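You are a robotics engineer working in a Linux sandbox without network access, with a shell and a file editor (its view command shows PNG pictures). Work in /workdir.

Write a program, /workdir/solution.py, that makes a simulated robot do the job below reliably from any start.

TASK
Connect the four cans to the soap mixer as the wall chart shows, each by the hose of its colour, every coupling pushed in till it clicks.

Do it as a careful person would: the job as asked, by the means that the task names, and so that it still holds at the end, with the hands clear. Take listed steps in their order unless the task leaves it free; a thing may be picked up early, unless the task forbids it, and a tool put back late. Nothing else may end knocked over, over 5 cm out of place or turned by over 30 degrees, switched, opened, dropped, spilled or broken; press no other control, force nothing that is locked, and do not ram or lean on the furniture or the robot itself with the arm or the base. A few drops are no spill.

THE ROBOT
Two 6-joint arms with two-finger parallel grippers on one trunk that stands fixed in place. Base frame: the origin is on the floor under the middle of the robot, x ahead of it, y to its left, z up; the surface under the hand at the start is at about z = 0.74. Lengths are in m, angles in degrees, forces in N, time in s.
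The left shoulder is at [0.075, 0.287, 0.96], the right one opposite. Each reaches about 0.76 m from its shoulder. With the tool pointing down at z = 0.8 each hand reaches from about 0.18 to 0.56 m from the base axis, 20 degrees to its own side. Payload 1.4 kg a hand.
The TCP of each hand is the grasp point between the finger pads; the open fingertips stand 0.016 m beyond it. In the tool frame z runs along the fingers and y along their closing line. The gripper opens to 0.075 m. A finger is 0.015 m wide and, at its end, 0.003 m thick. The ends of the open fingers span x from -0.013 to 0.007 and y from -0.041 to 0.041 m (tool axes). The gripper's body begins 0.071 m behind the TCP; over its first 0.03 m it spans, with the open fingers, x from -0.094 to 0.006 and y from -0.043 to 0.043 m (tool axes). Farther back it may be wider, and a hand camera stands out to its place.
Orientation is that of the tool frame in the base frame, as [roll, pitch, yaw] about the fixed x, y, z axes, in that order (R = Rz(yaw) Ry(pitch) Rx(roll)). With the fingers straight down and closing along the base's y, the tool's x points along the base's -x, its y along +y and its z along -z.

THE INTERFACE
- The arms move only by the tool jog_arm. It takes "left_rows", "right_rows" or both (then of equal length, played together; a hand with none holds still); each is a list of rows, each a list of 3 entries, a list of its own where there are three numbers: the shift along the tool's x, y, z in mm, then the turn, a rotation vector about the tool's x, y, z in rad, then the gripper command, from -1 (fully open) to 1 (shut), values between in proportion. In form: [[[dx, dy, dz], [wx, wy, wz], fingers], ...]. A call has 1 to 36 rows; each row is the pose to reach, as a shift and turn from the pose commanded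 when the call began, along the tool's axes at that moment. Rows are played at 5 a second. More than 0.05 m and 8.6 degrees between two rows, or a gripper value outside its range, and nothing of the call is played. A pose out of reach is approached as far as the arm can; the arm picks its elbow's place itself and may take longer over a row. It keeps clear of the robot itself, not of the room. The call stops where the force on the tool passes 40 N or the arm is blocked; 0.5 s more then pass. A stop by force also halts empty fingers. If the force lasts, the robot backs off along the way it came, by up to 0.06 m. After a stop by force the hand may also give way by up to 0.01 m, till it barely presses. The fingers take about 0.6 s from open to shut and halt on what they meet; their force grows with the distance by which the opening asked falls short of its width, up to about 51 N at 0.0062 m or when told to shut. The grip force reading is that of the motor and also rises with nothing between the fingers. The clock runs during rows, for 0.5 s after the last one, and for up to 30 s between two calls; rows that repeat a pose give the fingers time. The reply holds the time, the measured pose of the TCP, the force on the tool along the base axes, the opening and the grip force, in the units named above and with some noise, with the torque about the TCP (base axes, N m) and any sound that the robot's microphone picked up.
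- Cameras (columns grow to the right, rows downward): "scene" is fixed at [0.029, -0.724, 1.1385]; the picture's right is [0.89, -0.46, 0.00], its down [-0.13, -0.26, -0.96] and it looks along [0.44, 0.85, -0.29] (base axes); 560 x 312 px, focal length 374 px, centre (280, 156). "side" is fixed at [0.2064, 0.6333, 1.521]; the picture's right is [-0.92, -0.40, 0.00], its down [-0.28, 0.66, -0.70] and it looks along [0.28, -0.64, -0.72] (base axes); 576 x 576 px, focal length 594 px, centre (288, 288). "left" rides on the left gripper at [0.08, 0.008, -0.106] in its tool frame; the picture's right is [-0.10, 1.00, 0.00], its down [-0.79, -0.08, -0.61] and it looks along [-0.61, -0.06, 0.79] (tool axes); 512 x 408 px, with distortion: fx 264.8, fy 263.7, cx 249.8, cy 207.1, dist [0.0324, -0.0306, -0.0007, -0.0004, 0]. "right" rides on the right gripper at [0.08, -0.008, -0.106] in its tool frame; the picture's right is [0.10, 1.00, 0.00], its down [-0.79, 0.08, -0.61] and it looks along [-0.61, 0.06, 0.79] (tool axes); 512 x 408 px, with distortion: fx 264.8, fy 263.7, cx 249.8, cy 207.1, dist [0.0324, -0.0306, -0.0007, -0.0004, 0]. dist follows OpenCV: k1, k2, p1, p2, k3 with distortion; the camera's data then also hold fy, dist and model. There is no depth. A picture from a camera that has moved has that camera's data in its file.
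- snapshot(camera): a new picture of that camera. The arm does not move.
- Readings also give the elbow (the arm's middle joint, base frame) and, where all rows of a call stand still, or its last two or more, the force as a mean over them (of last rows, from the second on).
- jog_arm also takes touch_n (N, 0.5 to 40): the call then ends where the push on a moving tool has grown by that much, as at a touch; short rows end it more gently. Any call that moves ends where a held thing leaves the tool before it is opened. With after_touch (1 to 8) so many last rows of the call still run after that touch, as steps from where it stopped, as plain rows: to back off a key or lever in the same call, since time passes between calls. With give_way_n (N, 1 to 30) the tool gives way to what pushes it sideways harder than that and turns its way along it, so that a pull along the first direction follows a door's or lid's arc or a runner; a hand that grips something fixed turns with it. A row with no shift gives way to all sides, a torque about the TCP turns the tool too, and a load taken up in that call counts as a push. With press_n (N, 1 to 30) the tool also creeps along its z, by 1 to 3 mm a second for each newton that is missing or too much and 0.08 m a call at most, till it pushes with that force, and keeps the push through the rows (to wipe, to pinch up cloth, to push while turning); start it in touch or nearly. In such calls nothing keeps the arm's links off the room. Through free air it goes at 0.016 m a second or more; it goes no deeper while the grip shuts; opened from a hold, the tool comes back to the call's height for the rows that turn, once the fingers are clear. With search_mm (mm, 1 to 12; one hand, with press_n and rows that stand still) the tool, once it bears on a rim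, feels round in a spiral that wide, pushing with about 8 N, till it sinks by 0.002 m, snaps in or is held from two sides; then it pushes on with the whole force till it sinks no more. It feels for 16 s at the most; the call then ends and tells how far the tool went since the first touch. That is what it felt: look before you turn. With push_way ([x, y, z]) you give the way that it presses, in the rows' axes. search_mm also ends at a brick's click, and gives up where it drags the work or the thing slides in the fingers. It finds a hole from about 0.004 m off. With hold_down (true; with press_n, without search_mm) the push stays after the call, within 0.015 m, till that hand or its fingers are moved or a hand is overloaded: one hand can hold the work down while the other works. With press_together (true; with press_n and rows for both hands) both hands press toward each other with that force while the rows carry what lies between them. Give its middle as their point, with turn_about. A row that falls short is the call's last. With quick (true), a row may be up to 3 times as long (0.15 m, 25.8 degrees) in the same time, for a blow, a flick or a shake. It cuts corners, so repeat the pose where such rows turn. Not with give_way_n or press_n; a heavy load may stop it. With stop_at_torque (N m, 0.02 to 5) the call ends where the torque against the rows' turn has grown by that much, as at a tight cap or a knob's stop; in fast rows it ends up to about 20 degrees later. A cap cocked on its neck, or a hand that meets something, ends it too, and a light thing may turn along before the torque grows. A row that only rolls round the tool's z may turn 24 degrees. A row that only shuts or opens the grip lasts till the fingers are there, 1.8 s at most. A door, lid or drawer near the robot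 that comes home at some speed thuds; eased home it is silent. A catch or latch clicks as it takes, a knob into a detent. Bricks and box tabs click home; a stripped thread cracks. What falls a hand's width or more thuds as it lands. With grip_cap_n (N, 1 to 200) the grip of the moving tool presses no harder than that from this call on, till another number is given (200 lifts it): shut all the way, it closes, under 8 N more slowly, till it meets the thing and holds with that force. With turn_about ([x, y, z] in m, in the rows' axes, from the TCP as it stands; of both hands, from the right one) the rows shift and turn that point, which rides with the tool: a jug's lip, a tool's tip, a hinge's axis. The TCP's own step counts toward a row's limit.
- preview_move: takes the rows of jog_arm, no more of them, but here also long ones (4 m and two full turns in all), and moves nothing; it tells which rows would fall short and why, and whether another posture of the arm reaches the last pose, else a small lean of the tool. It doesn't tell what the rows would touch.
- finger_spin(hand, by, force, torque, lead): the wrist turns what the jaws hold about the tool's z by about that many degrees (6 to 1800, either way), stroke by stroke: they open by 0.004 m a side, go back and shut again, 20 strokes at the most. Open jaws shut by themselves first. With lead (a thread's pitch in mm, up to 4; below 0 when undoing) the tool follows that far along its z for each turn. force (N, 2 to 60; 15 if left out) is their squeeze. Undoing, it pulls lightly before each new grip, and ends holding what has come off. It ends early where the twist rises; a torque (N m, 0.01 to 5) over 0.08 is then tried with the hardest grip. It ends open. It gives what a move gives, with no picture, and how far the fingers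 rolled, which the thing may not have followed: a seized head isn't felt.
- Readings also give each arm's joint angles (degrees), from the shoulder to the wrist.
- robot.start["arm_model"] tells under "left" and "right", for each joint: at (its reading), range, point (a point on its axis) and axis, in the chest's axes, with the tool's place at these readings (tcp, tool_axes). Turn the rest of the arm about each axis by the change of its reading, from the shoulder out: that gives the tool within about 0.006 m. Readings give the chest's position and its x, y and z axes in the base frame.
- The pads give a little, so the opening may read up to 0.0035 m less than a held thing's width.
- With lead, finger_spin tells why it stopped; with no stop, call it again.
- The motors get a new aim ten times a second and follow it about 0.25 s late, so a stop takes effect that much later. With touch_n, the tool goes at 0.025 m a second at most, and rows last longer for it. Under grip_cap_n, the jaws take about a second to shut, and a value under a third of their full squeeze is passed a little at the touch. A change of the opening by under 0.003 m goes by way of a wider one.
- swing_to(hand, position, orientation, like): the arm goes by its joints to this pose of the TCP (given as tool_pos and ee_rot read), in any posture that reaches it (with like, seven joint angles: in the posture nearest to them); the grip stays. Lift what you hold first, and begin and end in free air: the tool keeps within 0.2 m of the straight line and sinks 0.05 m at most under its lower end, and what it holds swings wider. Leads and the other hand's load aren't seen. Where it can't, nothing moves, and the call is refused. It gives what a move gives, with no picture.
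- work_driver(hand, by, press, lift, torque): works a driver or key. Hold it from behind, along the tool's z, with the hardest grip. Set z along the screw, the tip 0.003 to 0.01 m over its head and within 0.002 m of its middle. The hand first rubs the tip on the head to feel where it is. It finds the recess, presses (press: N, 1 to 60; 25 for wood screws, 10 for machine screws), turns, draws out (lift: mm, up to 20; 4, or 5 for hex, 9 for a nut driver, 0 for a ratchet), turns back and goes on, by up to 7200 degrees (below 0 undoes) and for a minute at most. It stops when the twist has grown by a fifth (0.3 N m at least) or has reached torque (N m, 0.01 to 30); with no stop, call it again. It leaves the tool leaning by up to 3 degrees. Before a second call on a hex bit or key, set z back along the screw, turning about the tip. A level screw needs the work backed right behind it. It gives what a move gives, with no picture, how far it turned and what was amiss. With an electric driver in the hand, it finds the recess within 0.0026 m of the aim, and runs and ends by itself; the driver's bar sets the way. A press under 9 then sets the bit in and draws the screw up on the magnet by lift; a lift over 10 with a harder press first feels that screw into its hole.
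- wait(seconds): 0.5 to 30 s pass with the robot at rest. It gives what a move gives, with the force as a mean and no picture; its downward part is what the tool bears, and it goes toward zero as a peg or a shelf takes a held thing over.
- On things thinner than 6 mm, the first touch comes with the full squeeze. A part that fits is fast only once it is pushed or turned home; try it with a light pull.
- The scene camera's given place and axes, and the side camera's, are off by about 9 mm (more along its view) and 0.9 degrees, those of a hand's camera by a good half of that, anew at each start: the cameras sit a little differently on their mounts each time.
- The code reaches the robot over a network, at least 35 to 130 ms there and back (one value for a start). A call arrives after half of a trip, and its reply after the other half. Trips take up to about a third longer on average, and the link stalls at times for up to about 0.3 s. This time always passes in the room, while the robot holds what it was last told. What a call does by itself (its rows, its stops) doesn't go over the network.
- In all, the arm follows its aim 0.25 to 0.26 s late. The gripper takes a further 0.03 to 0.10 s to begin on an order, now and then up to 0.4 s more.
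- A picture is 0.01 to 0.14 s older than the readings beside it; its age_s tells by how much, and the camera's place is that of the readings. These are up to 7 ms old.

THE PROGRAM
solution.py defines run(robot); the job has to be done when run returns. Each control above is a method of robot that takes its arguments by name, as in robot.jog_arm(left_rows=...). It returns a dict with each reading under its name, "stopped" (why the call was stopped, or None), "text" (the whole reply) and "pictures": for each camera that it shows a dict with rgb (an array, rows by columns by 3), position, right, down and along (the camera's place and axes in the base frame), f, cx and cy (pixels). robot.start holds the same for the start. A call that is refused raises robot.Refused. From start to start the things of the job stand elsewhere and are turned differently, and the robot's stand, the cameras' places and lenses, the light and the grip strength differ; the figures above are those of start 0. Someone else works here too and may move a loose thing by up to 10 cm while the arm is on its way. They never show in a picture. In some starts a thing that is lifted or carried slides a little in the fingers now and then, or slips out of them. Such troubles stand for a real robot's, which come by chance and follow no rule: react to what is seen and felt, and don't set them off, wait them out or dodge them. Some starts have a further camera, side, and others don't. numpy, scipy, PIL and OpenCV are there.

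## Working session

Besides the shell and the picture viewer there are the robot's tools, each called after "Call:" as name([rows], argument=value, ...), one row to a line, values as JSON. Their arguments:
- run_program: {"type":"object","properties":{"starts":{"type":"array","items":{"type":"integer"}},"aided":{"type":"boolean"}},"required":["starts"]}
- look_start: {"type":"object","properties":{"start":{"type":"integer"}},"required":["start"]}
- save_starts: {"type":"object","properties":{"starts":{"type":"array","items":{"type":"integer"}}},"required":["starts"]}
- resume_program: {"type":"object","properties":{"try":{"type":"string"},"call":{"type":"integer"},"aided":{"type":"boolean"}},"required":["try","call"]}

Start 0 reads:
t: 0.0
left_tool_pos: [0.2552, 0.0975, 1.03]
left_ee_rot: [179.5, -0.1, 179.6]
left_wrist_force: [-0.4, 0.7, -0.4]
left_ft_torque: [0.04, -0.02, 0.04]
left_gripper_width: 0.0749
left_grip_force: 0.1
left_joint angles: [40.5, 10.5, 0.0, 81.7, 88.2, 90.3, 40.1]
left_elbow: [0.112, 0.2561, 1.22]
right_tool_pos: [0.2498, -0.1125, 1.0301]
right_ee_rot: [-179.9, 0.2, -179.7]
right_wrist_force: [-1.5, -0.4, -0.2]
right_ft_torque: [-0.01, 0.01, 0.03]
right_gripper_width: 0.0749
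right_grip_force: 0.1
right_joint angles: [38.9, 7.0, 0.0, 85.7, 87.2, 90.2, 38.6]
right_elbow: [0.1, -0.2671, 1.222]
chest position: [-0.0001, 0.0001, 0.9599]
chest axes: [[1.0, 0.0, 0.0], [0.0, 1.0, 0.0], [0.0, 0.0, 1.0]]
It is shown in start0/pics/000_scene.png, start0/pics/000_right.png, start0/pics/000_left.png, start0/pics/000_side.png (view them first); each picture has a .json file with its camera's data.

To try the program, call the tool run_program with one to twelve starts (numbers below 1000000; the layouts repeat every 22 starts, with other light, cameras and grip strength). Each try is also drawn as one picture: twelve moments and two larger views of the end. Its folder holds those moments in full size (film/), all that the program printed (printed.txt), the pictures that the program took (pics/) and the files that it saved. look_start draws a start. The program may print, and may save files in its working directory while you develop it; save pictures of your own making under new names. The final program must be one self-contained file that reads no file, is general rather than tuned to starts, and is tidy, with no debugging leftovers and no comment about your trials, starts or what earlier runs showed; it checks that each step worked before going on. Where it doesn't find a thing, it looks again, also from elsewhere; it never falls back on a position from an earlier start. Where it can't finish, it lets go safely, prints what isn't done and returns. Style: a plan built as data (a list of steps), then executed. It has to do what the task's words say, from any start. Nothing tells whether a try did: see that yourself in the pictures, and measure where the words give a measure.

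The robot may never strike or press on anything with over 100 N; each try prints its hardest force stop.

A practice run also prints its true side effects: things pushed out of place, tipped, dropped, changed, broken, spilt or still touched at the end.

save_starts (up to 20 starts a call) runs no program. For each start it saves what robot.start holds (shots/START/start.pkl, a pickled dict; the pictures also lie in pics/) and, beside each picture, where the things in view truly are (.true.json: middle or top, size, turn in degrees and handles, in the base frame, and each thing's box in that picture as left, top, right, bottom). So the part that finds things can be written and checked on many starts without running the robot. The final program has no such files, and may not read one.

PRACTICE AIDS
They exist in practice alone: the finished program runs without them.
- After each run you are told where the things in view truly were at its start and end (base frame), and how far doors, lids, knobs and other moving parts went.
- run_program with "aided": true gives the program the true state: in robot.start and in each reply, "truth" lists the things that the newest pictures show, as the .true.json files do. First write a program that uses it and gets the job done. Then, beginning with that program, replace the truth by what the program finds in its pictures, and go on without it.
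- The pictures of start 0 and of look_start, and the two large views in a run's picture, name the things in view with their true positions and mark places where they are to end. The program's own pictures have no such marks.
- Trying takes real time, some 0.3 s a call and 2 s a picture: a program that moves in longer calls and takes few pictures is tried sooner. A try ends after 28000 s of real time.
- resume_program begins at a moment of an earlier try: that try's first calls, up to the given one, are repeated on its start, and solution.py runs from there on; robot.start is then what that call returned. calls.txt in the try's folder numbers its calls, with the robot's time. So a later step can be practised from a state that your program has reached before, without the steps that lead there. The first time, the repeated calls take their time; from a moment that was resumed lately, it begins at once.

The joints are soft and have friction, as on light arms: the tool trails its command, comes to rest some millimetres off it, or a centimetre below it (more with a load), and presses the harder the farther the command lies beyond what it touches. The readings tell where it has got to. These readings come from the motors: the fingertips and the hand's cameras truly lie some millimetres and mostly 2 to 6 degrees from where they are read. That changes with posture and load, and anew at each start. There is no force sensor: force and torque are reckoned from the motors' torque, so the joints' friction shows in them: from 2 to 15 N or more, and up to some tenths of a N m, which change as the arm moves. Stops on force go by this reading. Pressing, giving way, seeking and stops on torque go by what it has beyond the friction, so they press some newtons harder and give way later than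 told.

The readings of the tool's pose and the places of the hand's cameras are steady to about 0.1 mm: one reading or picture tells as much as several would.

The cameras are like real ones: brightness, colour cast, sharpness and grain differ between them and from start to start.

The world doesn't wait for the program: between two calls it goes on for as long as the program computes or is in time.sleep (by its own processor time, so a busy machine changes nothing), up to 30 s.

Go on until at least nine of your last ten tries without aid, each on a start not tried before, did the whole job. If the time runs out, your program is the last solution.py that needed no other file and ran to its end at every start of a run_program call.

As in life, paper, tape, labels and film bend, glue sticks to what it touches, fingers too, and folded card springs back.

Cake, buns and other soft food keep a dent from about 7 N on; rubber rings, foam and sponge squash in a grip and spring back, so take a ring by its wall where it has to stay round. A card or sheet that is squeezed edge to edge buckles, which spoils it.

```bash
cd /workdir; ls -laR . | head -50; for f in start0/pics/*.json; do echo $f; cat $f; echo; done; nproc; python3 -V
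```

```text
.:
total 16
drwxr-xr-x  4 agent agent 4096 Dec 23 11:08 .
drwxr-xr-x 22 root  root  4096 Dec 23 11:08 ..
drwxr-xr-x  2 agent agent 4096 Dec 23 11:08 pics
drwxr-xr-x  3 agent agent 4096 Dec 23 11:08 start0

./pics:
total 8
drwxr-xr-x 2 agent agent 4096 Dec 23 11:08 .
drwxr-xr-x 4 agent agent 4096 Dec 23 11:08 ..

./start0:
total 12
drwxr-xr-x 3 agent agent 4096 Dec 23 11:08 .
drwxr-xr-x 4 agent agent 4096 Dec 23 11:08 ..
drwxr-xr-x 2 agent agent 4096 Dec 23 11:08 pics

./start0/pics:
total 1432
drwxr-xr-x 2 agent agent   4096 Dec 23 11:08 .
drwxr-xr-x 3 agent agent   4096 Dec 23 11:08 ..
-rw-r--r-- 1 agent agent    279 Jan  1  1970 000_left.json
-rw-r--r-- 1 agent agent 307950 Jan  1  1970 000_left.png
-rw-r--r-- 1 agent agent    279 Jan  1  1970 000_right.json
-rw-r--r-- 1 agent agent 313696 Jan  1  1970 000_right.png
-rw-r--r-- 1 agent agent    197 Jan  1  1970 000_scene.json
-rw-r--r-- 1 agent agent 305034 Jan  1  1970 000_scene.png
-rw-r--r-- 1 agent agent    198 Jan  1  1970 000_side.json
-rw-r--r-- 1 agent agent 505378 Jan  1  1970 000_side.png
start0/pics/000_left.json
{"position": [0.1755, 0.1044, 1.1365], "right": [0.1038, 0.9945, 0.0101], "down": [0.7865, -0.0882, 0.6113], "along": [0.6089, -0.0555, -0.7913], "f": 264.8, "cx": 249.8, "cy": 207.1, "fy": 263.7, "dist": [0.0324, -0.0306, -0.0007, -0.0004, 0], "model": "radial", "age_s": 0.042}
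start0/pics/000_right.json
{"position": [0.1694, -0.1201, 1.1364], "right": [-0.1021, 0.9948, -0.0012], "down": [0.7837, 0.0812, 0.6158], "along": [0.6127, 0.062, -0.7879], "f": 264.8, "cx": 249.8, "cy": 207.1, "fy": 263.7, "dist": [0.0324, -0.0306, -0.0007, -0.0004, 0], "model": "radial", "age_s": 0.033}
start0/pics/000_scene.json
{"position": [0.029, -0.724, 1.1385], "right": [0.8894, -0.4572, 0.0], "down": [-0.1313, -0.2554, -0.9579], "along": [0.4379, 0.8519, -0.2872], "f": 374.1, "cx": 280.0, "cy": 156.0, "age_s": 0.052}
start0/pics/000_side.json
{"position": [0.2064, 0.6333, 1.521], "right": [-0.9181, -0.3964, 0.0], "down": [-0.2849, 0.6597, -0.6955], "along": [0.2757, -0.6385, -0.7186], "f": 594.2, "cx": 288.0, "cy": 288.0, "age_s": 0.042}
2
Python 3.13.15
```

View /workdir/start0/pics/000_scene.png

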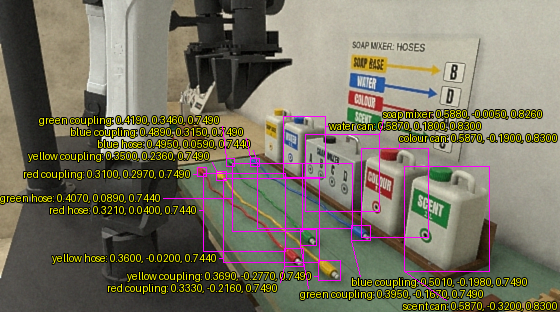

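View /workdir/start0/pics/000_right.png

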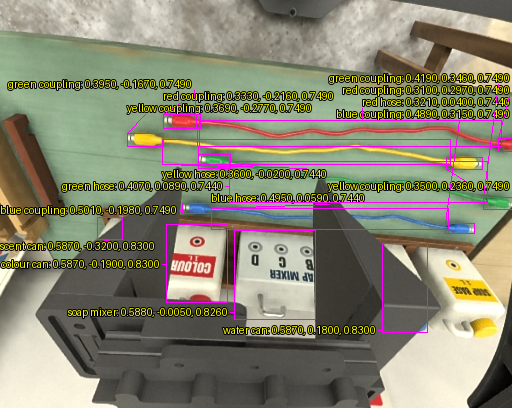

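View /workdir/start0/pics/000_left.png

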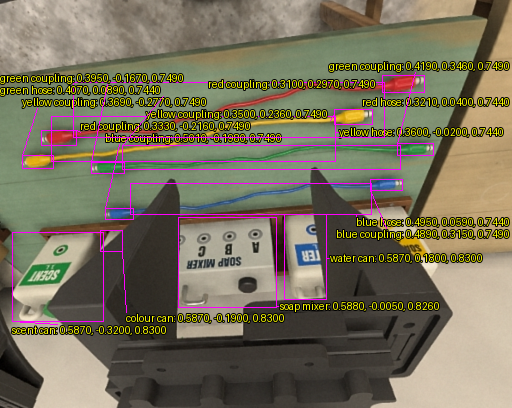

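View /workdir/start0/pics/000_side.png

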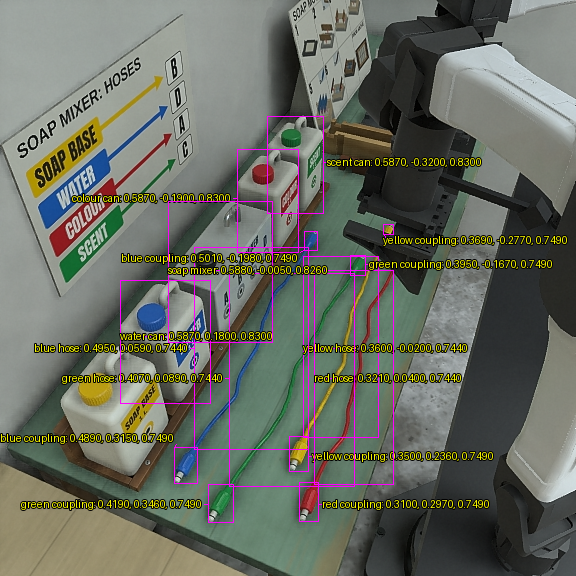

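Call:
save_starts(starts=[0,1,2,3,4,5,6,7,8,9,10,11,12,13,14,15,16,17,18,19])

```text
shots/0: start.pkl, pics/000_scene.true.json, pics/000_right.true.json, pics/000_left.true.json, pics/000_side.true.json
shots/1: start.pkl, pics/000_scene.true.json, pics/000_right.true.json, pics/000_left.true.json, pics/000_side.true.json
shots/2: start.pkl, pics/000_scene.true.json, pics/000_right.true.json, pics/000_left.true.json, pics/000_side.true.json
shots/3: start.pkl, pics/000_scene.true.json, pics/000_right.true.json, pics/000_left.true.json, pics/000_side.true.json
shots/4: start.pkl, pics/000_scene.true.json, pics/000_right.true.json, pics/000_left.true.json, pics/000_side.true.json
shots/5: start.pkl, pics/000_scene.true.json, pics/000_right.true.json, pics/000_left.true.json, pics/000_side.true.json
shots/6: start.pkl, pics/000_scene.true.json, pics/000_right.true.json, pics/000_left.true.json, pics/000_side.true.json
shots/7: start.pkl, pics/000_scene.true.json, pics/000_right.true.json, pics/000_left.true.json, pics/000_side.true.json
shots/8: start.pkl, pics/000_scene.true.json, pics/000_right.true.json, pics/000_left.true.json, pics/000_side.true.json
shots/9: start.pkl, pics/000_scene.true.json, pics/000_right.true.json, pics/000_left.true.json, pics/000_side.true.json
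shots/10: start.pkl, pics/000_scene.true.json, pics/000_right.true.json, pics/000_left.true.json, pics/000_side.true.json
shots/11: start.pkl, pics/000_scene.true.json, pics/000_right.true.json, pics/000_left.true.json, pics/000_side.true.json
shots/12: start.pkl, pics/000_scene.true.json, pics/000_right.true.json, pics/000_left.true.json, pics/000_side.true.json
shots/13: start.pkl, pics/000_scene.true.json, pics/000_right.true.json, pics/000_left.true.json, pics/000_side.true.json
shots/14: start.pkl, pics/000_scene.true.json, pics/000_right.true.json, pics/000_left.true.json, pics/000_side.true.json
shots/15: start.pkl, pics/000_scene.true.json, pics/000_right.true.json, pics/000_left.true.json, pics/000_side.true.json
shots/16: start.pkl, pics/000_scene.true.json, pics/000_right.true.json, pics/000_left.true.json, pics/000_side.true.json
shots/17: start.pkl, pics/000_scene.true.json, pics/000_right.true.json, pics/000_left.true.json, pics/000_side.true.json
shots/18: start.pkl, pics/000_scene.true.json, pics/000_right.true.json, pics/000_left.true.json, pics/000_side.true.json
shots/19: start.pkl, pics/000_scene.true.json, pics/000_right.true.json, pics/000_left.true.json, pics/000_side.true.json
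```

```bash
cd /workdir; ls shots/0 shots/0/pics; for f in shots/0/pics/*.true.json; do echo $f; cat $f; echo; done; python3 -c "
import pickle
d=pickle.load(open('shots/0/start.pkl','rb'))
for k,v in d.items():
    if k=='pictures':
        for c,p in v.items(): print(c,{a:(b.shape if a=='rgb' else b) for a,b in p.items()})
    else: print(k,v)
"; pip list 2>/dev/null
```

```text
shots/0:
pics
start.pkl

shots/0/pics:
000_left.json
000_left.png
000_left.true.json
000_right.json
000_right.png
000_right.true.json
000_scene.json
000_scene.png
000_scene.true.json
000_side.json
000_side.png
000_side.true.json
shots/0/pics/000_left.true.json
{"time_s": 0.0, "things": [{"name": "yellow hose", "centre": [0.36, -0.02, 0.744], "corners": [[0.351, 0.212, 0.749], [0.368, -0.252, 0.749], [0.368, -0.252, 0.749], [0.351, 0.212, 0.749]], "top_z": 0.749, "box": [51, 116, 335, 161]}, {"name": "yellow coupling", "centre": [0.35, 0.236, 0.749], "size": [0.018, 0.018, 0.053], "yaw": 2.0, "tilt": 90, "foot_top_z": [0.74, 0.758], "box": [334, 109, 372, 124]}, {"name": "yellow coupling", "centre": [0.369, -0.277, 0.749], "size": [0.018, 0.018, 0.053], "yaw": -178.0, "tilt": 90, "foot_top_z": [0.74, 0.758], "box": [22, 155, 53, 168]}, {"name": "blue hose", "centre": [0.495, 0.059, 0.744], "corners": [[0.489, 0.291, 0.749], [0.501, -0.173, 0.749], [0.501, -0.173, 0.749], [0.489, 0.291, 0.749]], "top_z": 0.749, "box": [130, 183, 371, 214]}, {"name": "blue coupling", "centre": [0.489, 0.315, 0.749], "size": [0.018, 0.018, 0.053], "yaw": 1.0, "tilt": 90, "foot_top_z": [0.74, 0.758], "box": [370, 179, 402, 190]}, {"name": "blue coupling", "centre": [0.501, -0.198, 0.749], "size": [0.018, 0.018, 0.053], "yaw": -179.0, "tilt": 90, "foot_top_z": [0.74, 0.758], "box": [105, 208, 133, 219]}, {"name": "red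 hose", "centre": [0.321, 0.04, 0.744], "corners": [[0.312, 0.272, 0.749], [0.331, -0.192, 0.749], [0.331, -0.192, 0.749], [0.312, 0.272, 0.749]], "top_z": 0.749, "box": [73, 82, 384, 137]}, {"name": "red coupling", "centre": [0.31, 0.297, 0.749], "size": [0.018, 0.018, 0.053], "yaw": 2.0, "tilt": 90, "foot_top_z": [0.74, 0.758], "box": [382, 75, 424, 92]}, {"name": "red coupling", "centre": [0.333, -0.216, 0.749], "size": [0.018, 0.018, 0.053], "yaw": -177.0, "tilt": 90, "foot_top_z": [0.74, 0.758], "box": [41, 130, 76, 145]}, {"name": "green hose", "centre": [0.407, 0.089, 0.744], "corners": [[0.418, 0.321, 0.749], [0.396, -0.143, 0.749], [0.396, -0.143, 0.749], [0.418, 0.321, 0.749]], "top_z": 0.749, "box": [122, 145, 400, 169]}, {"name": "green coupling", "centre": [0.419, 0.346, 0.749], "size": [0.018, 0.018, 0.053], "yaw": -3.0, "tilt": 90, "foot_top_z": [0.74, 0.758], "box": [397, 143, 433, 155]}, {"name": "green coupling", "centre": [0.395, -0.167, 0.749], "size": [0.018, 0.018, 0.053], "yaw": 177.0, "tilt": 90, "foot_top_z": [0.74, 0.758], "box": [91, 162, 124, 173]}, {"name": "colour can", "centre": [0.587, -0.19, 0.83], "size": [0.104, 0.085, 0.181], "yaw": -90.0, "tilt": 0, "foot_top_z": [0.74, 0.921], "box": [100, 230, 122, 251]}, {"name": "water can", "centre": [0.587, 0.18, 0.83], "size": [0.104, 0.085, 0.181], "yaw": -90.0, "tilt": 0, "foot_top_z": [0.74, 0.921], "box": [284, 214, 326, 299]}, {"name": "soap mixer", "centre": [0.588, -0.005, 0.826], "size": [0.21, 0.085, 0.172], "yaw": -90.0, "tilt": 0, "foot_top_z": [0.74, 0.912], "box": [178, 217, 276, 307]}, {"name": "scent can", "centre": [0.587, -0.32, 0.83], "size": [0.104, 0.085, 0.181], "yaw": -90.0, "tilt": 0, "foot_top_z": [0.74, 0.921], "box": [12, 232, 103, 321]}]}
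shots/0/pics/000_right.true.json
{"time_s": 0.0, "things": [{"name": "yellow hose", "centre": [0.36, -0.02, 0.744], "corners": [[0.351, 0.212, 0.749], [0.368, -0.252, 0.749], [0.368, -0.252, 0.749], [0.351, 0.212, 0.749]], "top_z": 0.749, "box": [162, 139, 450, 164]}, {"name": "yellow coupling", "centre": [0.35, 0.236, 0.749], "size": [0.018, 0.018, 0.053], "yaw": 2.0, "tilt": 90, "foot_top_z": [0.74, 0.758], "box": [446, 157, 482, 169]}, {"name": "yellow coupling", "centre": [0.369, -0.277, 0.749], "size": [0.018, 0.018, 0.053], "yaw": -178.0, "tilt": 90, "foot_top_z": [0.74, 0.758], "box": [127, 133, 163, 146]}, {"name": "blue hose", "centre": [0.495, 0.059, 0.744], "corners": [[0.489, 0.291, 0.749], [0.501, -0.173, 0.749], [0.501, -0.173, 0.749], [0.489, 0.291, 0.749]], "top_z": 0.749, "box": [211, 208, 448, 229]}, {"name": "blue coupling", "centre": [0.489, 0.315, 0.749], "size": [0.018, 0.018, 0.053], "yaw": 1.0, "tilt": 90, "foot_top_z": [0.74, 0.758], "box": [445, 223, 474, 233]}, {"name": "blue coupling", "centre": [0.501, -0.198, 0.749], "size": [0.018, 0.018, 0.053], "yaw": -179.0, "tilt": 90, "foot_top_z": [0.74, 0.758], "box": [182, 203, 211, 213]}, {"name": "red hose", "centre": [0.321, 0.04, 0.744], "corners": [[0.312, 0.272, 0.749], [0.331, -0.192, 0.749], [0.331, -0.192, 0.749], [0.312, 0.272, 0.749]], "top_z": 0.749, "box": [199, 120, 501, 146]}, {"name": "red coupling", "centre": [0.31, 0.297, 0.749], "size": [0.018, 0.018, 0.053], "yaw": 2.0, "tilt": 90, "foot_top_z": [0.74, 0.758], "box": [498, 138, 521, 151]}, {"name": "red coupling", "centre": [0.333, -0.216, 0.749], "size": [0.018, 0.018, 0.053], "yaw": -177.0, "tilt": 90, "foot_top_z": [0.74, 0.758], "box": [163, 114, 200, 128]}, {"name": "green hose", "centre": [0.407, 0.089, 0.744], "corners": [[0.418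, 0.321, 0.749], [0.396, -0.143, 0.749], [0.396, -0.143, 0.749], [0.418, 0.321, 0.749]], "top_z": 0.749, "box": [229, 161, 487, 202]}, {"name": "green coupling", "centre": [0.419, 0.346, 0.749], "size": [0.018, 0.018, 0.053], "yaw": -3.0, "tilt": 90, "foot_top_z": [0.74, 0.758], "box": [483, 197, 513, 209]}, {"name": "green coupling", "centre": [0.395, -0.167, 0.749], "size": [0.018, 0.018, 0.053], "yaw": 177.0, "tilt": 90, "foot_top_z": [0.74, 0.758], "box": [198, 154, 230, 168]}, {"name": "colour can", "centre": [0.587, -0.19, 0.83], "size": [0.104, 0.085, 0.181], "yaw": -90.0, "tilt": 0, "foot_top_z": [0.74, 0.921], "box": [166, 224, 227, 302]}, {"name": "water can", "centre": [0.587, 0.18, 0.83], "size": [0.104, 0.085, 0.181], "yaw": -90.0, "tilt": 0, "foot_top_z": [0.74, 0.921], "box": [382, 243, 427, 332]}, {"name": "soap mixer", "centre": [0.588, -0.005, 0.826], "size": [0.21, 0.085, 0.172], "yaw": -90.0, "tilt": 0, "foot_top_z": [0.74, 0.912], "box": [234, 230, 315, 319]}, {"name": "scent can", "centre": [0.587, -0.32, 0.83], "size": [0.104, 0.085, 0.181], "yaw": -90.0, "tilt": 0, "foot_top_z": [0.74, 0.921], "box": [97, 217, 122, 239]}]}
shots/0/pics/000_scene.true.json
{"time_s": 0.0, "things": [{"name": "yellow hose", "centre": [0.36, -0.02, 0.744], "corners": [[0.351, 0.212, 0.749], [0.368, -0.252, 0.749], [0.368, -0.252, 0.749], [0.351, 0.212, 0.749]], "top_z": 0.749, "box": [223, 178, 319, 262]}, {"name": "yellow coupling", "centre": [0.35, 0.236, 0.749], "size": [0.018, 0.018, 0.053], "yaw": 2.0, "tilt": 90, "foot_top_z": [0.74, 0.758], "box": [216, 171, 226, 180]}, {"name": "yellow coupling", "centre": [0.369, -0.277, 0.749], "size": [0.018, 0.018, 0.053], "yaw": -178.0, "tilt": 90, "foot_top_z": [0.74, 0.758], "box": [318, 260, 340, 280]}, {"name": "blue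 hose", "centre": [0.495, 0.059, 0.744], "corners": [[0.489, 0.291, 0.749], [0.501, -0.173, 0.749], [0.501, -0.173, 0.749], [0.489, 0.291, 0.749]], "top_z": 0.749, "box": [257, 163, 352, 228]}, {"name": "blue coupling", "centre": [0.489, 0.315, 0.749], "size": [0.018, 0.018, 0.053], "yaw": 1.0, "tilt": 90, "foot_top_z": [0.74, 0.758], "box": [250, 158, 259, 166]}, {"name": "blue coupling", "centre": [0.501, -0.198, 0.749], "size": [0.018, 0.018, 0.053], "yaw": -179.0, "tilt": 90, "foot_top_z": [0.74, 0.758], "box": [351, 225, 370, 240]}, {"name": "red hose", "centre": [0.321, 0.04, 0.744], "corners": [[0.312, 0.272, 0.749], [0.331, -0.192, 0.749], [0.331, -0.192, 0.749], [0.312, 0.272, 0.749]], "top_z": 0.749, "box": [203, 173, 285, 251]}, {"name": "red coupling", "centre": [0.31, 0.297, 0.749], "size": [0.018, 0.018, 0.053], "yaw": 2.0, "tilt": 90, "foot_top_z": [0.74, 0.758], "box": [197, 167, 206, 176]}, {"name": "red coupling", "centre": [0.333, -0.216, 0.749], "size": [0.018, 0.018, 0.053], "yaw": -177.0, "tilt": 90, "foot_top_z": [0.74, 0.758], "box": [284, 248, 303, 266]}, {"name": "green hose", "centre": [0.407, 0.089, 0.744], "corners": [[0.418, 0.321, 0.749], [0.396, -0.143, 0.749], [0.396, -0.143, 0.749], [0.418, 0.321, 0.749]], "top_z": 0.749, "box": [232, 163, 302, 231]}, {"name": "green coupling", "centre": [0.419, 0.346, 0.749], "size": [0.018, 0.018, 0.053], "yaw": -3.0, "tilt": 90, "foot_top_z": [0.74, 0.758], "box": [226, 158, 234, 166]}, {"name": "green coupling", "centre": [0.395, -0.167, 0.749], "size": [0.018, 0.018, 0.053], "yaw": 177.0, "tilt": 90, "foot_top_z": [0.74, 0.758], "box": [300, 229, 316, 245]}, {"name": "colour can", "centre": [0.587, -0.19, 0.83], "size": [0.104, 0.085, 0.181], "yaw": -90.0, "tilt": 0, "foot_top_z": [0.74, 0.921], "box":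 [361, 148, 428, 237]}, {"name": "water can", "centre": [0.587, 0.18, 0.83], "size": [0.104, 0.085, 0.181], "yaw": -90.0, "tilt": 0, "foot_top_z": [0.74, 0.921], "box": [283, 116, 325, 177]}, {"name": "soap mixer", "centre": [0.588, -0.005, 0.826], "size": [0.21, 0.085, 0.172], "yaw": -90.0, "tilt": 0, "foot_top_z": [0.74, 0.912], "box": [305, 134, 379, 211]}, {"name": "scent can", "centre": [0.587, -0.32, 0.83], "size": [0.104, 0.085, 0.181], "yaw": -90.0, "tilt": 0, "foot_top_z": [0.74, 0.921], "box": [404, 166, 489, 271]}]}
shots/0/pics/000_side.true.json
{"time_s": 0.0, "things": [{"name": "yellow hose", "centre": [0.36, -0.02, 0.744], "corners": [[0.351, 0.212, 0.749], [0.368, -0.252, 0.749], [0.368, -0.252, 0.749], [0.351, 0.212, 0.749]], "top_z": 0.749, "box": [303, 256, 378, 437]}, {"name": "yellow coupling", "centre": [0.35, 0.236, 0.749], "size": [0.018, 0.018, 0.053], "yaw": 2.0, "tilt": 90, "foot_top_z": [0.74, 0.758], "box": [289, 436, 308, 471]}, {"name": "yellow coupling", "centre": [0.369, -0.277, 0.749], "size": [0.018, 0.018, 0.053], "yaw": -178.0, "tilt": 90, "foot_top_z": [0.74, 0.758], "box": [383, 224, 393, 234]}, {"name": "blue hose", "centre": [0.495, 0.059, 0.744], "corners": [[0.489, 0.291, 0.749], [0.501, -0.173, 0.749], [0.501, -0.173, 0.749], [0.489, 0.291, 0.749]], "top_z": 0.749, "box": [194, 247, 308, 449]}, {"name": "blue coupling", "centre": [0.489, 0.315, 0.749], "size": [0.018, 0.018, 0.053], "yaw": 1.0, "tilt": 90, "foot_top_z": [0.74, 0.758], "box": [174, 447, 197, 483]}, {"name": "blue coupling", "centre": [0.501, -0.198, 0.749], "size": [0.018, 0.018, 0.053], "yaw": -179.0, "tilt": 90, "foot_top_z": [0.74, 0.758], "box": [304, 231, 317, 250]}, {"name": "red hose", "centre": [0.321, 0.04, 0.744], "corners": [[0.312, 0.272, 0.749], [0.331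, -0.192, 0.749], [0.331, -0.192, 0.749], [0.312, 0.272, 0.749]], "top_z": 0.749, "box": [314, 270, 393, 484]}, {"name": "red coupling", "centre": [0.31, 0.297, 0.749], "size": [0.018, 0.018, 0.053], "yaw": 2.0, "tilt": 90, "foot_top_z": [0.74, 0.758], "box": [299, 482, 318, 521]}, {"name": "red coupling", "centre": [0.333, -0.216, 0.749], "size": [0.018, 0.018, 0.053], "yaw": -177.0, "tilt": 90, "foot_top_z": [0.74, 0.758]}, {"name": "green hose", "centre": [0.407, 0.089, 0.744], "corners": [[0.418, 0.321, 0.749], [0.396, -0.143, 0.749], [0.396, -0.143, 0.749], [0.418, 0.321, 0.749]], "top_z": 0.749, "box": [229, 273, 354, 486]}, {"name": "green coupling", "centre": [0.419, 0.346, 0.749], "size": [0.018, 0.018, 0.053], "yaw": -3.0, "tilt": 90, "foot_top_z": [0.74, 0.758], "box": [208, 484, 233, 522]}, {"name": "green coupling", "centre": [0.395, -0.167, 0.749], "size": [0.018, 0.018, 0.053], "yaw": 177.0, "tilt": 90, "foot_top_z": [0.74, 0.758], "box": [350, 255, 365, 275]}, {"name": "colour can", "centre": [0.587, -0.19, 0.83], "size": [0.104, 0.085, 0.181], "yaw": -90.0, "tilt": 0, "foot_top_z": [0.74, 0.921], "box": [237, 149, 298, 252]}, {"name": "water can", "centre": [0.587, 0.18, 0.83], "size": [0.104, 0.085, 0.181], "yaw": -90.0, "tilt": 0, "foot_top_z": [0.74, 0.921], "box": [120, 280, 210, 403]}, {"name": "soap mixer", "centre": [0.588, -0.005, 0.826], "size": [0.21, 0.085, 0.172], "yaw": -90.0, "tilt": 0, "foot_top_z": [0.74, 0.912], "box": [168, 201, 272, 342]}, {"name": "scent can", "centre": [0.587, -0.32, 0.83], "size": [0.104, 0.085, 0.181], "yaw": -90.0, "tilt": 0, "foot_top_z": [0.74, 0.921], "box": [267, 116, 323, 213]}]}
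stopped None
text t: 0.0
left_tool_pos: [0.2552, 0.0975, 1.03]
left_ee_rot: [179.5, -0.1, 179.6]
left_wrist_force: [-0.4, 0.7, -0.4]
left_ft_torque: [0.04, -0.02, 0.04]
left_gripper_width: 0.0749
left_grip_force: 0.1
left_joint angles: [40.5, 10.5, 0.0, 81.7, 88.2, 90.3, 40.1]
left_elbow: [0.112, 0.2561, 1.22]
right_tool_pos: [0.2498, -0.1125, 1.0301]
right_ee_rot: [-179.9, 0.2, -179.7]
right_wrist_force: [-1.5, -0.4, -0.2]
right_ft_torque: [-0.01, 0.01, 0.03]
right_gripper_width: 0.0749
right_grip_force: 0.1
right_joint angles: [38.9, 7.0, 0.0, 85.7, 87.2, 90.2, 38.6]
right_elbow: [0.1, -0.2671, 1.222]
chest position: [-0.0001, 0.0001, 0.9599]
chest axes: [[1.0, 0.0, 0.0], [0.0, 1.0, 0.0], [0.0, 0.0, 1.0]]
t 0.0
left_tool_pos [0.2552, 0.0975, 1.03]
left_ee_rot [179.5, -0.1, 179.6]
left_wrist_force [-0.4, 0.7, -0.4]
left_ft_torque [0.04, -0.02, 0.04]
left_gripper_width 0.0749
left_grip_force 0.1
left_joint angles [40.5, 10.5, 0.0, 81.7, 88.2, 90.3, 40.1]
left_elbow [0.112, 0.2561, 1.22]
right_tool_pos [0.2498, -0.1125, 1.0301]
right_ee_rot [-179.9, 0.2, -179.7]
right_wrist_force [-1.5, -0.4, -0.2]
right_ft_torque [-0.01, 0.01, 0.03]
right_gripper_width 0.0749
right_grip_force 0.1
right_joint angles [38.9, 7.0, 0.0, 85.7, 87.2, 90.2, 38.6]
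right_elbow [0.1, -0.2671, 1.222]
chest position [-0.0001, 0.0001, 0.9599]
chest axes [[1.0, 0.0, 0.0], [0.0, 1.0, 0.0], [0.0, 0.0, 1.0]]
scene {'position': array([ 0.029 , -0.724 ,  1.1385]), 'right': array([ 0.8894, -0.4572,  0.    ]), 'down': array([-0.1313, -0.2554, -0.9579]), 'along': array([ 0.4379,  0.8519, -0.2872]), 'f': 374.1, 'cx': 280.0, 'cy': 156.0, 'age_s': 0.052, 'rgb': (312, 560, 3)}
right {'position': array([ 0.1694, -0.1201,  1.1364]), 'right': array([-0.1021,  0.9948, -0.0012]), 'down': array([0.7837, 0.0812, 0.6158]), 'along': array([ 0.6127,  0.062 , -0.7879]), 'f': 264.8, 'cx': 249.8, 'cy': 207.1, 'fy': 263.7, 'dist': array([ 0.0324, -0.0306, -0.0007, -0.0004,  0.    ]), 'model': 'radial', 'age_s': 0.033, 'rgb': (408, 512, 3)}
left {'position': array([0.1755, 0.1044, 1.1365]), 'right': array([0.1038, 0.9945, 0.0101]), 'down': array([ 0.7865, -0.0882,  0.6113]), 'along': array([ 0.6089, -0.0555, -0.7913]), 'f': 264.8, 'cx': 249.8, 'cy': 207.1, 'fy': 263.7, 'dist': array([ 0.0324, -0.0306, -0.0007, -0.0004,  0.    ]), 'model': 'radial', 'age_s': 0.042, 'rgb': (408, 512, 3)}
side {'position': array([0.2064, 0.6333, 1.521 ]), 'right': array([-0.9181, -0.3964,  0.    ]), 'down': array([-0.2849,  0.6597, -0.6955]), 'along': array([ 0.2757, -0.6385, -0.7186]), 'f': 594.2, 'cx': 288.0, 'cy': 288.0, 'age_s': 0.042, 'rgb': (576, 576, 3)}
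arm_model {'left': {'at': [40.49, 10.49, 0.0, 81.71, 88.17, 90.34, 40.11], 'range': [[-148.0, 173.0], [-88.0, 118.0], [0.0, 0.0], [2.0, 175.0], [-88.0, 88.0], [2.0, 178.0], [-118.0, 118.0]], 'point': [[0.06, 0.3, -0.0409], [0.0752, 0.287, 0.0], [0.0752, 0.287, 0.0], [0.1118, 0.2558, 0.2596], [0.2997, 0.0953, 0.3102], [0.3294, 0.07, 0.2359], [0.2993, 0.096, 0.2009]], 'axis': [[0.0, 0.0, -1.0], [0.6493, 0.7605, 0.0], [0.0, 0.0, 0.0], [0.6493, 0.7605, 0.0], [0.6493, 0.7605, 0.0], [0.7605, -0.6493, -0.0064], [0.001, -0.0087, 1.0]], 'slides': [False, False, False, False, False, False, False], 'tcp': [0.2552, 0.0974, 0.0699], 'tool_axes': [[-1.0, 0.0066, 0.001], [0.0066, 0.9999, 0.0087], [-0.001, 0.0087, -1.0]]}, 'right': {'at': [38.88, 6.96, 0.0, 85.73, 87.22, 90.22, 38.61], 'range': [[-148.0, 173.0], [-88.0, 118.0], [0.0, 0.0], [2.0, 175.0], [-88.0, 88.0], [2.0, 178.0], [-118.0, 118.0]], 'point': [[0.06, -0.3, -0.0409], [0.0756, -0.2874, 0.0], [0.0756, -0.2874, 0.0], [0.1005, -0.2673, 0.2621], [0.2932, -0.112, 0.3105], [0.324, -0.0871, 0.2366], [0.2934, -0.112, 0.2012]], 'axis': [[0.0, 0.0, 1.0], [-0.6277, 0.7785, 0.0], [0.0, 0.0, 0.0], [-0.6277, 0.7785, 0.0], [-0.6277, 0.7785, 0.0], [-0.7785, -0.6277, -0.0016], [0.0037, -0.002, -1.0]], 'slides': [False, False, False, False, False, False, False], 'tcp': [0.2499, -0.1125, 0.07], 'tool_axes': [[-1.0, -0.0046, -0.0037], [-0.0046, 1.0, -0.0021], [0.0037, -0.002, -1.0]]}}
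```

Call:
save_starts(starts=[20,21,22,23,24,25,26,27,28,29,30,31,32,33,34,35,36,37,38,39])

```text
shots/20: start.pkl, pics/000_scene.true.json, pics/000_right.true.json, pics/000_left.true.json, pics/000_side.true.json
shots/21: start.pkl, pics/000_scene.true.json, pics/000_right.true.json, pics/000_left.true.json, pics/000_side.true.json
shots/22: start.pkl, pics/000_scene.true.json, pics/000_right.true.json, pics/000_left.true.json, pics/000_side.true.json
shots/23: start.pkl, pics/000_scene.true.json, pics/000_right.true.json, pics/000_left.true.json, pics/000_side.true.json
shots/24: start.pkl, pics/000_scene.true.json, pics/000_right.true.json, pics/000_left.true.json, pics/000_side.true.json
shots/25: start.pkl, pics/000_scene.true.json, pics/000_right.true.json, pics/000_left.true.json, pics/000_side.true.json
shots/26: start.pkl, pics/000_scene.true.json, pics/000_right.true.json, pics/000_left.true.json, pics/000_side.true.json
shots/27: start.pkl, pics/000_scene.true.json, pics/000_right.true.json, pics/000_left.true.json, pics/000_side.true.json
shots/28: start.pkl, pics/000_scene.true.json, pics/000_right.true.json, pics/000_left.true.json, pics/000_side.true.json
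shots/29: start.pkl, pics/000_scene.true.json, pics/000_right.true.json, pics/000_left.true.json, pics/000_side.true.json
shots/30: start.pkl, pics/000_scene.true.json, pics/000_right.true.json, pics/000_left.true.json, pics/000_side.true.json
shots/31: start.pkl, pics/000_scene.true.json, pics/000_right.true.json, pics/000_left.true.json, pics/000_side.true.json
shots/32: start.pkl, pics/000_scene.true.json, pics/000_right.true.json, pics/000_left.true.json, pics/000_side.true.json
shots/33: start.pkl, pics/000_scene.true.json, pics/000_right.true.json, pics/000_left.true.json, pics/000_side.true.json
shots/34: start.pkl, pics/000_scene.true.json, pics/000_right.true.json, pics/000_left.true.json, pics/000_side.true.json
shots/35: start.pkl, pics/000_scene.true.json, pics/000_right.true.json, pics/000_left.true.json, pics/000_side.true.json
shots/36: start.pkl, pics/000_scene.true.json, pics/000_right.true.json, pics/000_left.true.json, pics/000_side.true.json
shots/37: start.pkl, pics/000_scene.true.json, pics/000_right.true.json, pics/000_left.true.json, pics/000_side.true.json
shots/38: start.pkl, pics/000_scene.true.json, pics/000_right.true.json, pics/000_left.true.json, pics/000_side.true.json
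shots/39: start.pkl, pics/000_scene.true.json, pics/000_right.true.json, pics/000_left.true.json, pics/000_side.true.json
```

```bash
cd /workdir; mkdir -p dev view; cat > dev/common.py <<'E'
import pickle, json, glob, numpy as np, cv2
def load(s): return pickle.load(open(f'/workdir/shots/{s}/start.pkl','rb'))
def truth(s):
    out={}
    for f in glob.glob(f'/workdir/shots/{s}/pics/*.true.json'):
        for t in json.load(open(f))['things']:
            out[(t['name'],tuple(t.get('centre',t.get('top',[0]))))]=t
    return list(out.values())
def save(name,img): cv2.imwrite('/workdir/view/'+name,np.ascontiguousarray(img[:,:,::-1]) if img.ndim==3 else img)
def grid(ims,n):
    h=max(i.shape[0] for i in ims); w=max(i.shape[1] for i in ims)
    r=(len(ims)+n-1)//n
    o=np.zeros((r*h,n*w,3),np.uint8)
    for k,i in enumerate(ims):
        if i.ndim==2: i=np.dstack([i]*3)
        o[k//n*h:k//n*h+i.shape[0],k%n*w:k%n*w+i.shape[1]]=i
    return o
def up(i,k): return cv2.resize(i,None,fx=k,fy=k,interpolation=cv2.INTER_CUBIC)
E
cd dev; python3 -c "
from common import *
import scipy; print(cv2.__version__, scipy.__version__, np.__version__)
for s in range(26):
    d=load(s); T=truth(s)
    print('==',s,'side' in d, d['chest position'], d['chest axes'][0], d['left_tool_pos'],d['right_tool_pos'], d['scene']['position'], d['scene']['rgb'].shape, d['scene']['f'], d['left']['f'])
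    for t in sorted(T,key=lambda t:(('can' in t['name'] or 'mixer' in t['name']),t['centre'][1] if ('can' in t['name'] or 'mixer' in t['name']) else 0,t['name'])):
        if 'hose' in t['name']: continue
        print('   ',t['name'][:8],t['centre'],t.get('yaw'),end=';')
    print()
save('a.png',grid([load(s)['scene']['rgb'] for s in range(12)],3))
save('b.png',grid([load(s)['side']['rgb'] for s in range(9)],3))
"
```

```text
4.12.0 1.16.1 2.3.5Traceback (most recent call last):
  File "<string>", line 6, in <module>
    print('==',s,'side' in d, d['chest position'], d['chest axes'][0], d['left_tool_pos'],d['right_tool_pos'], d['scene']['position'], d['scene']['rgb'].shape, d['scene']['f'], d['left']['f'])
                                                                                                               ~^^^^^^^^^
KeyError: 'scene'
```

View /workdir/view/a.png

```text
The path /workdir/view/a.png does not exist. Please provide a valid path.
```

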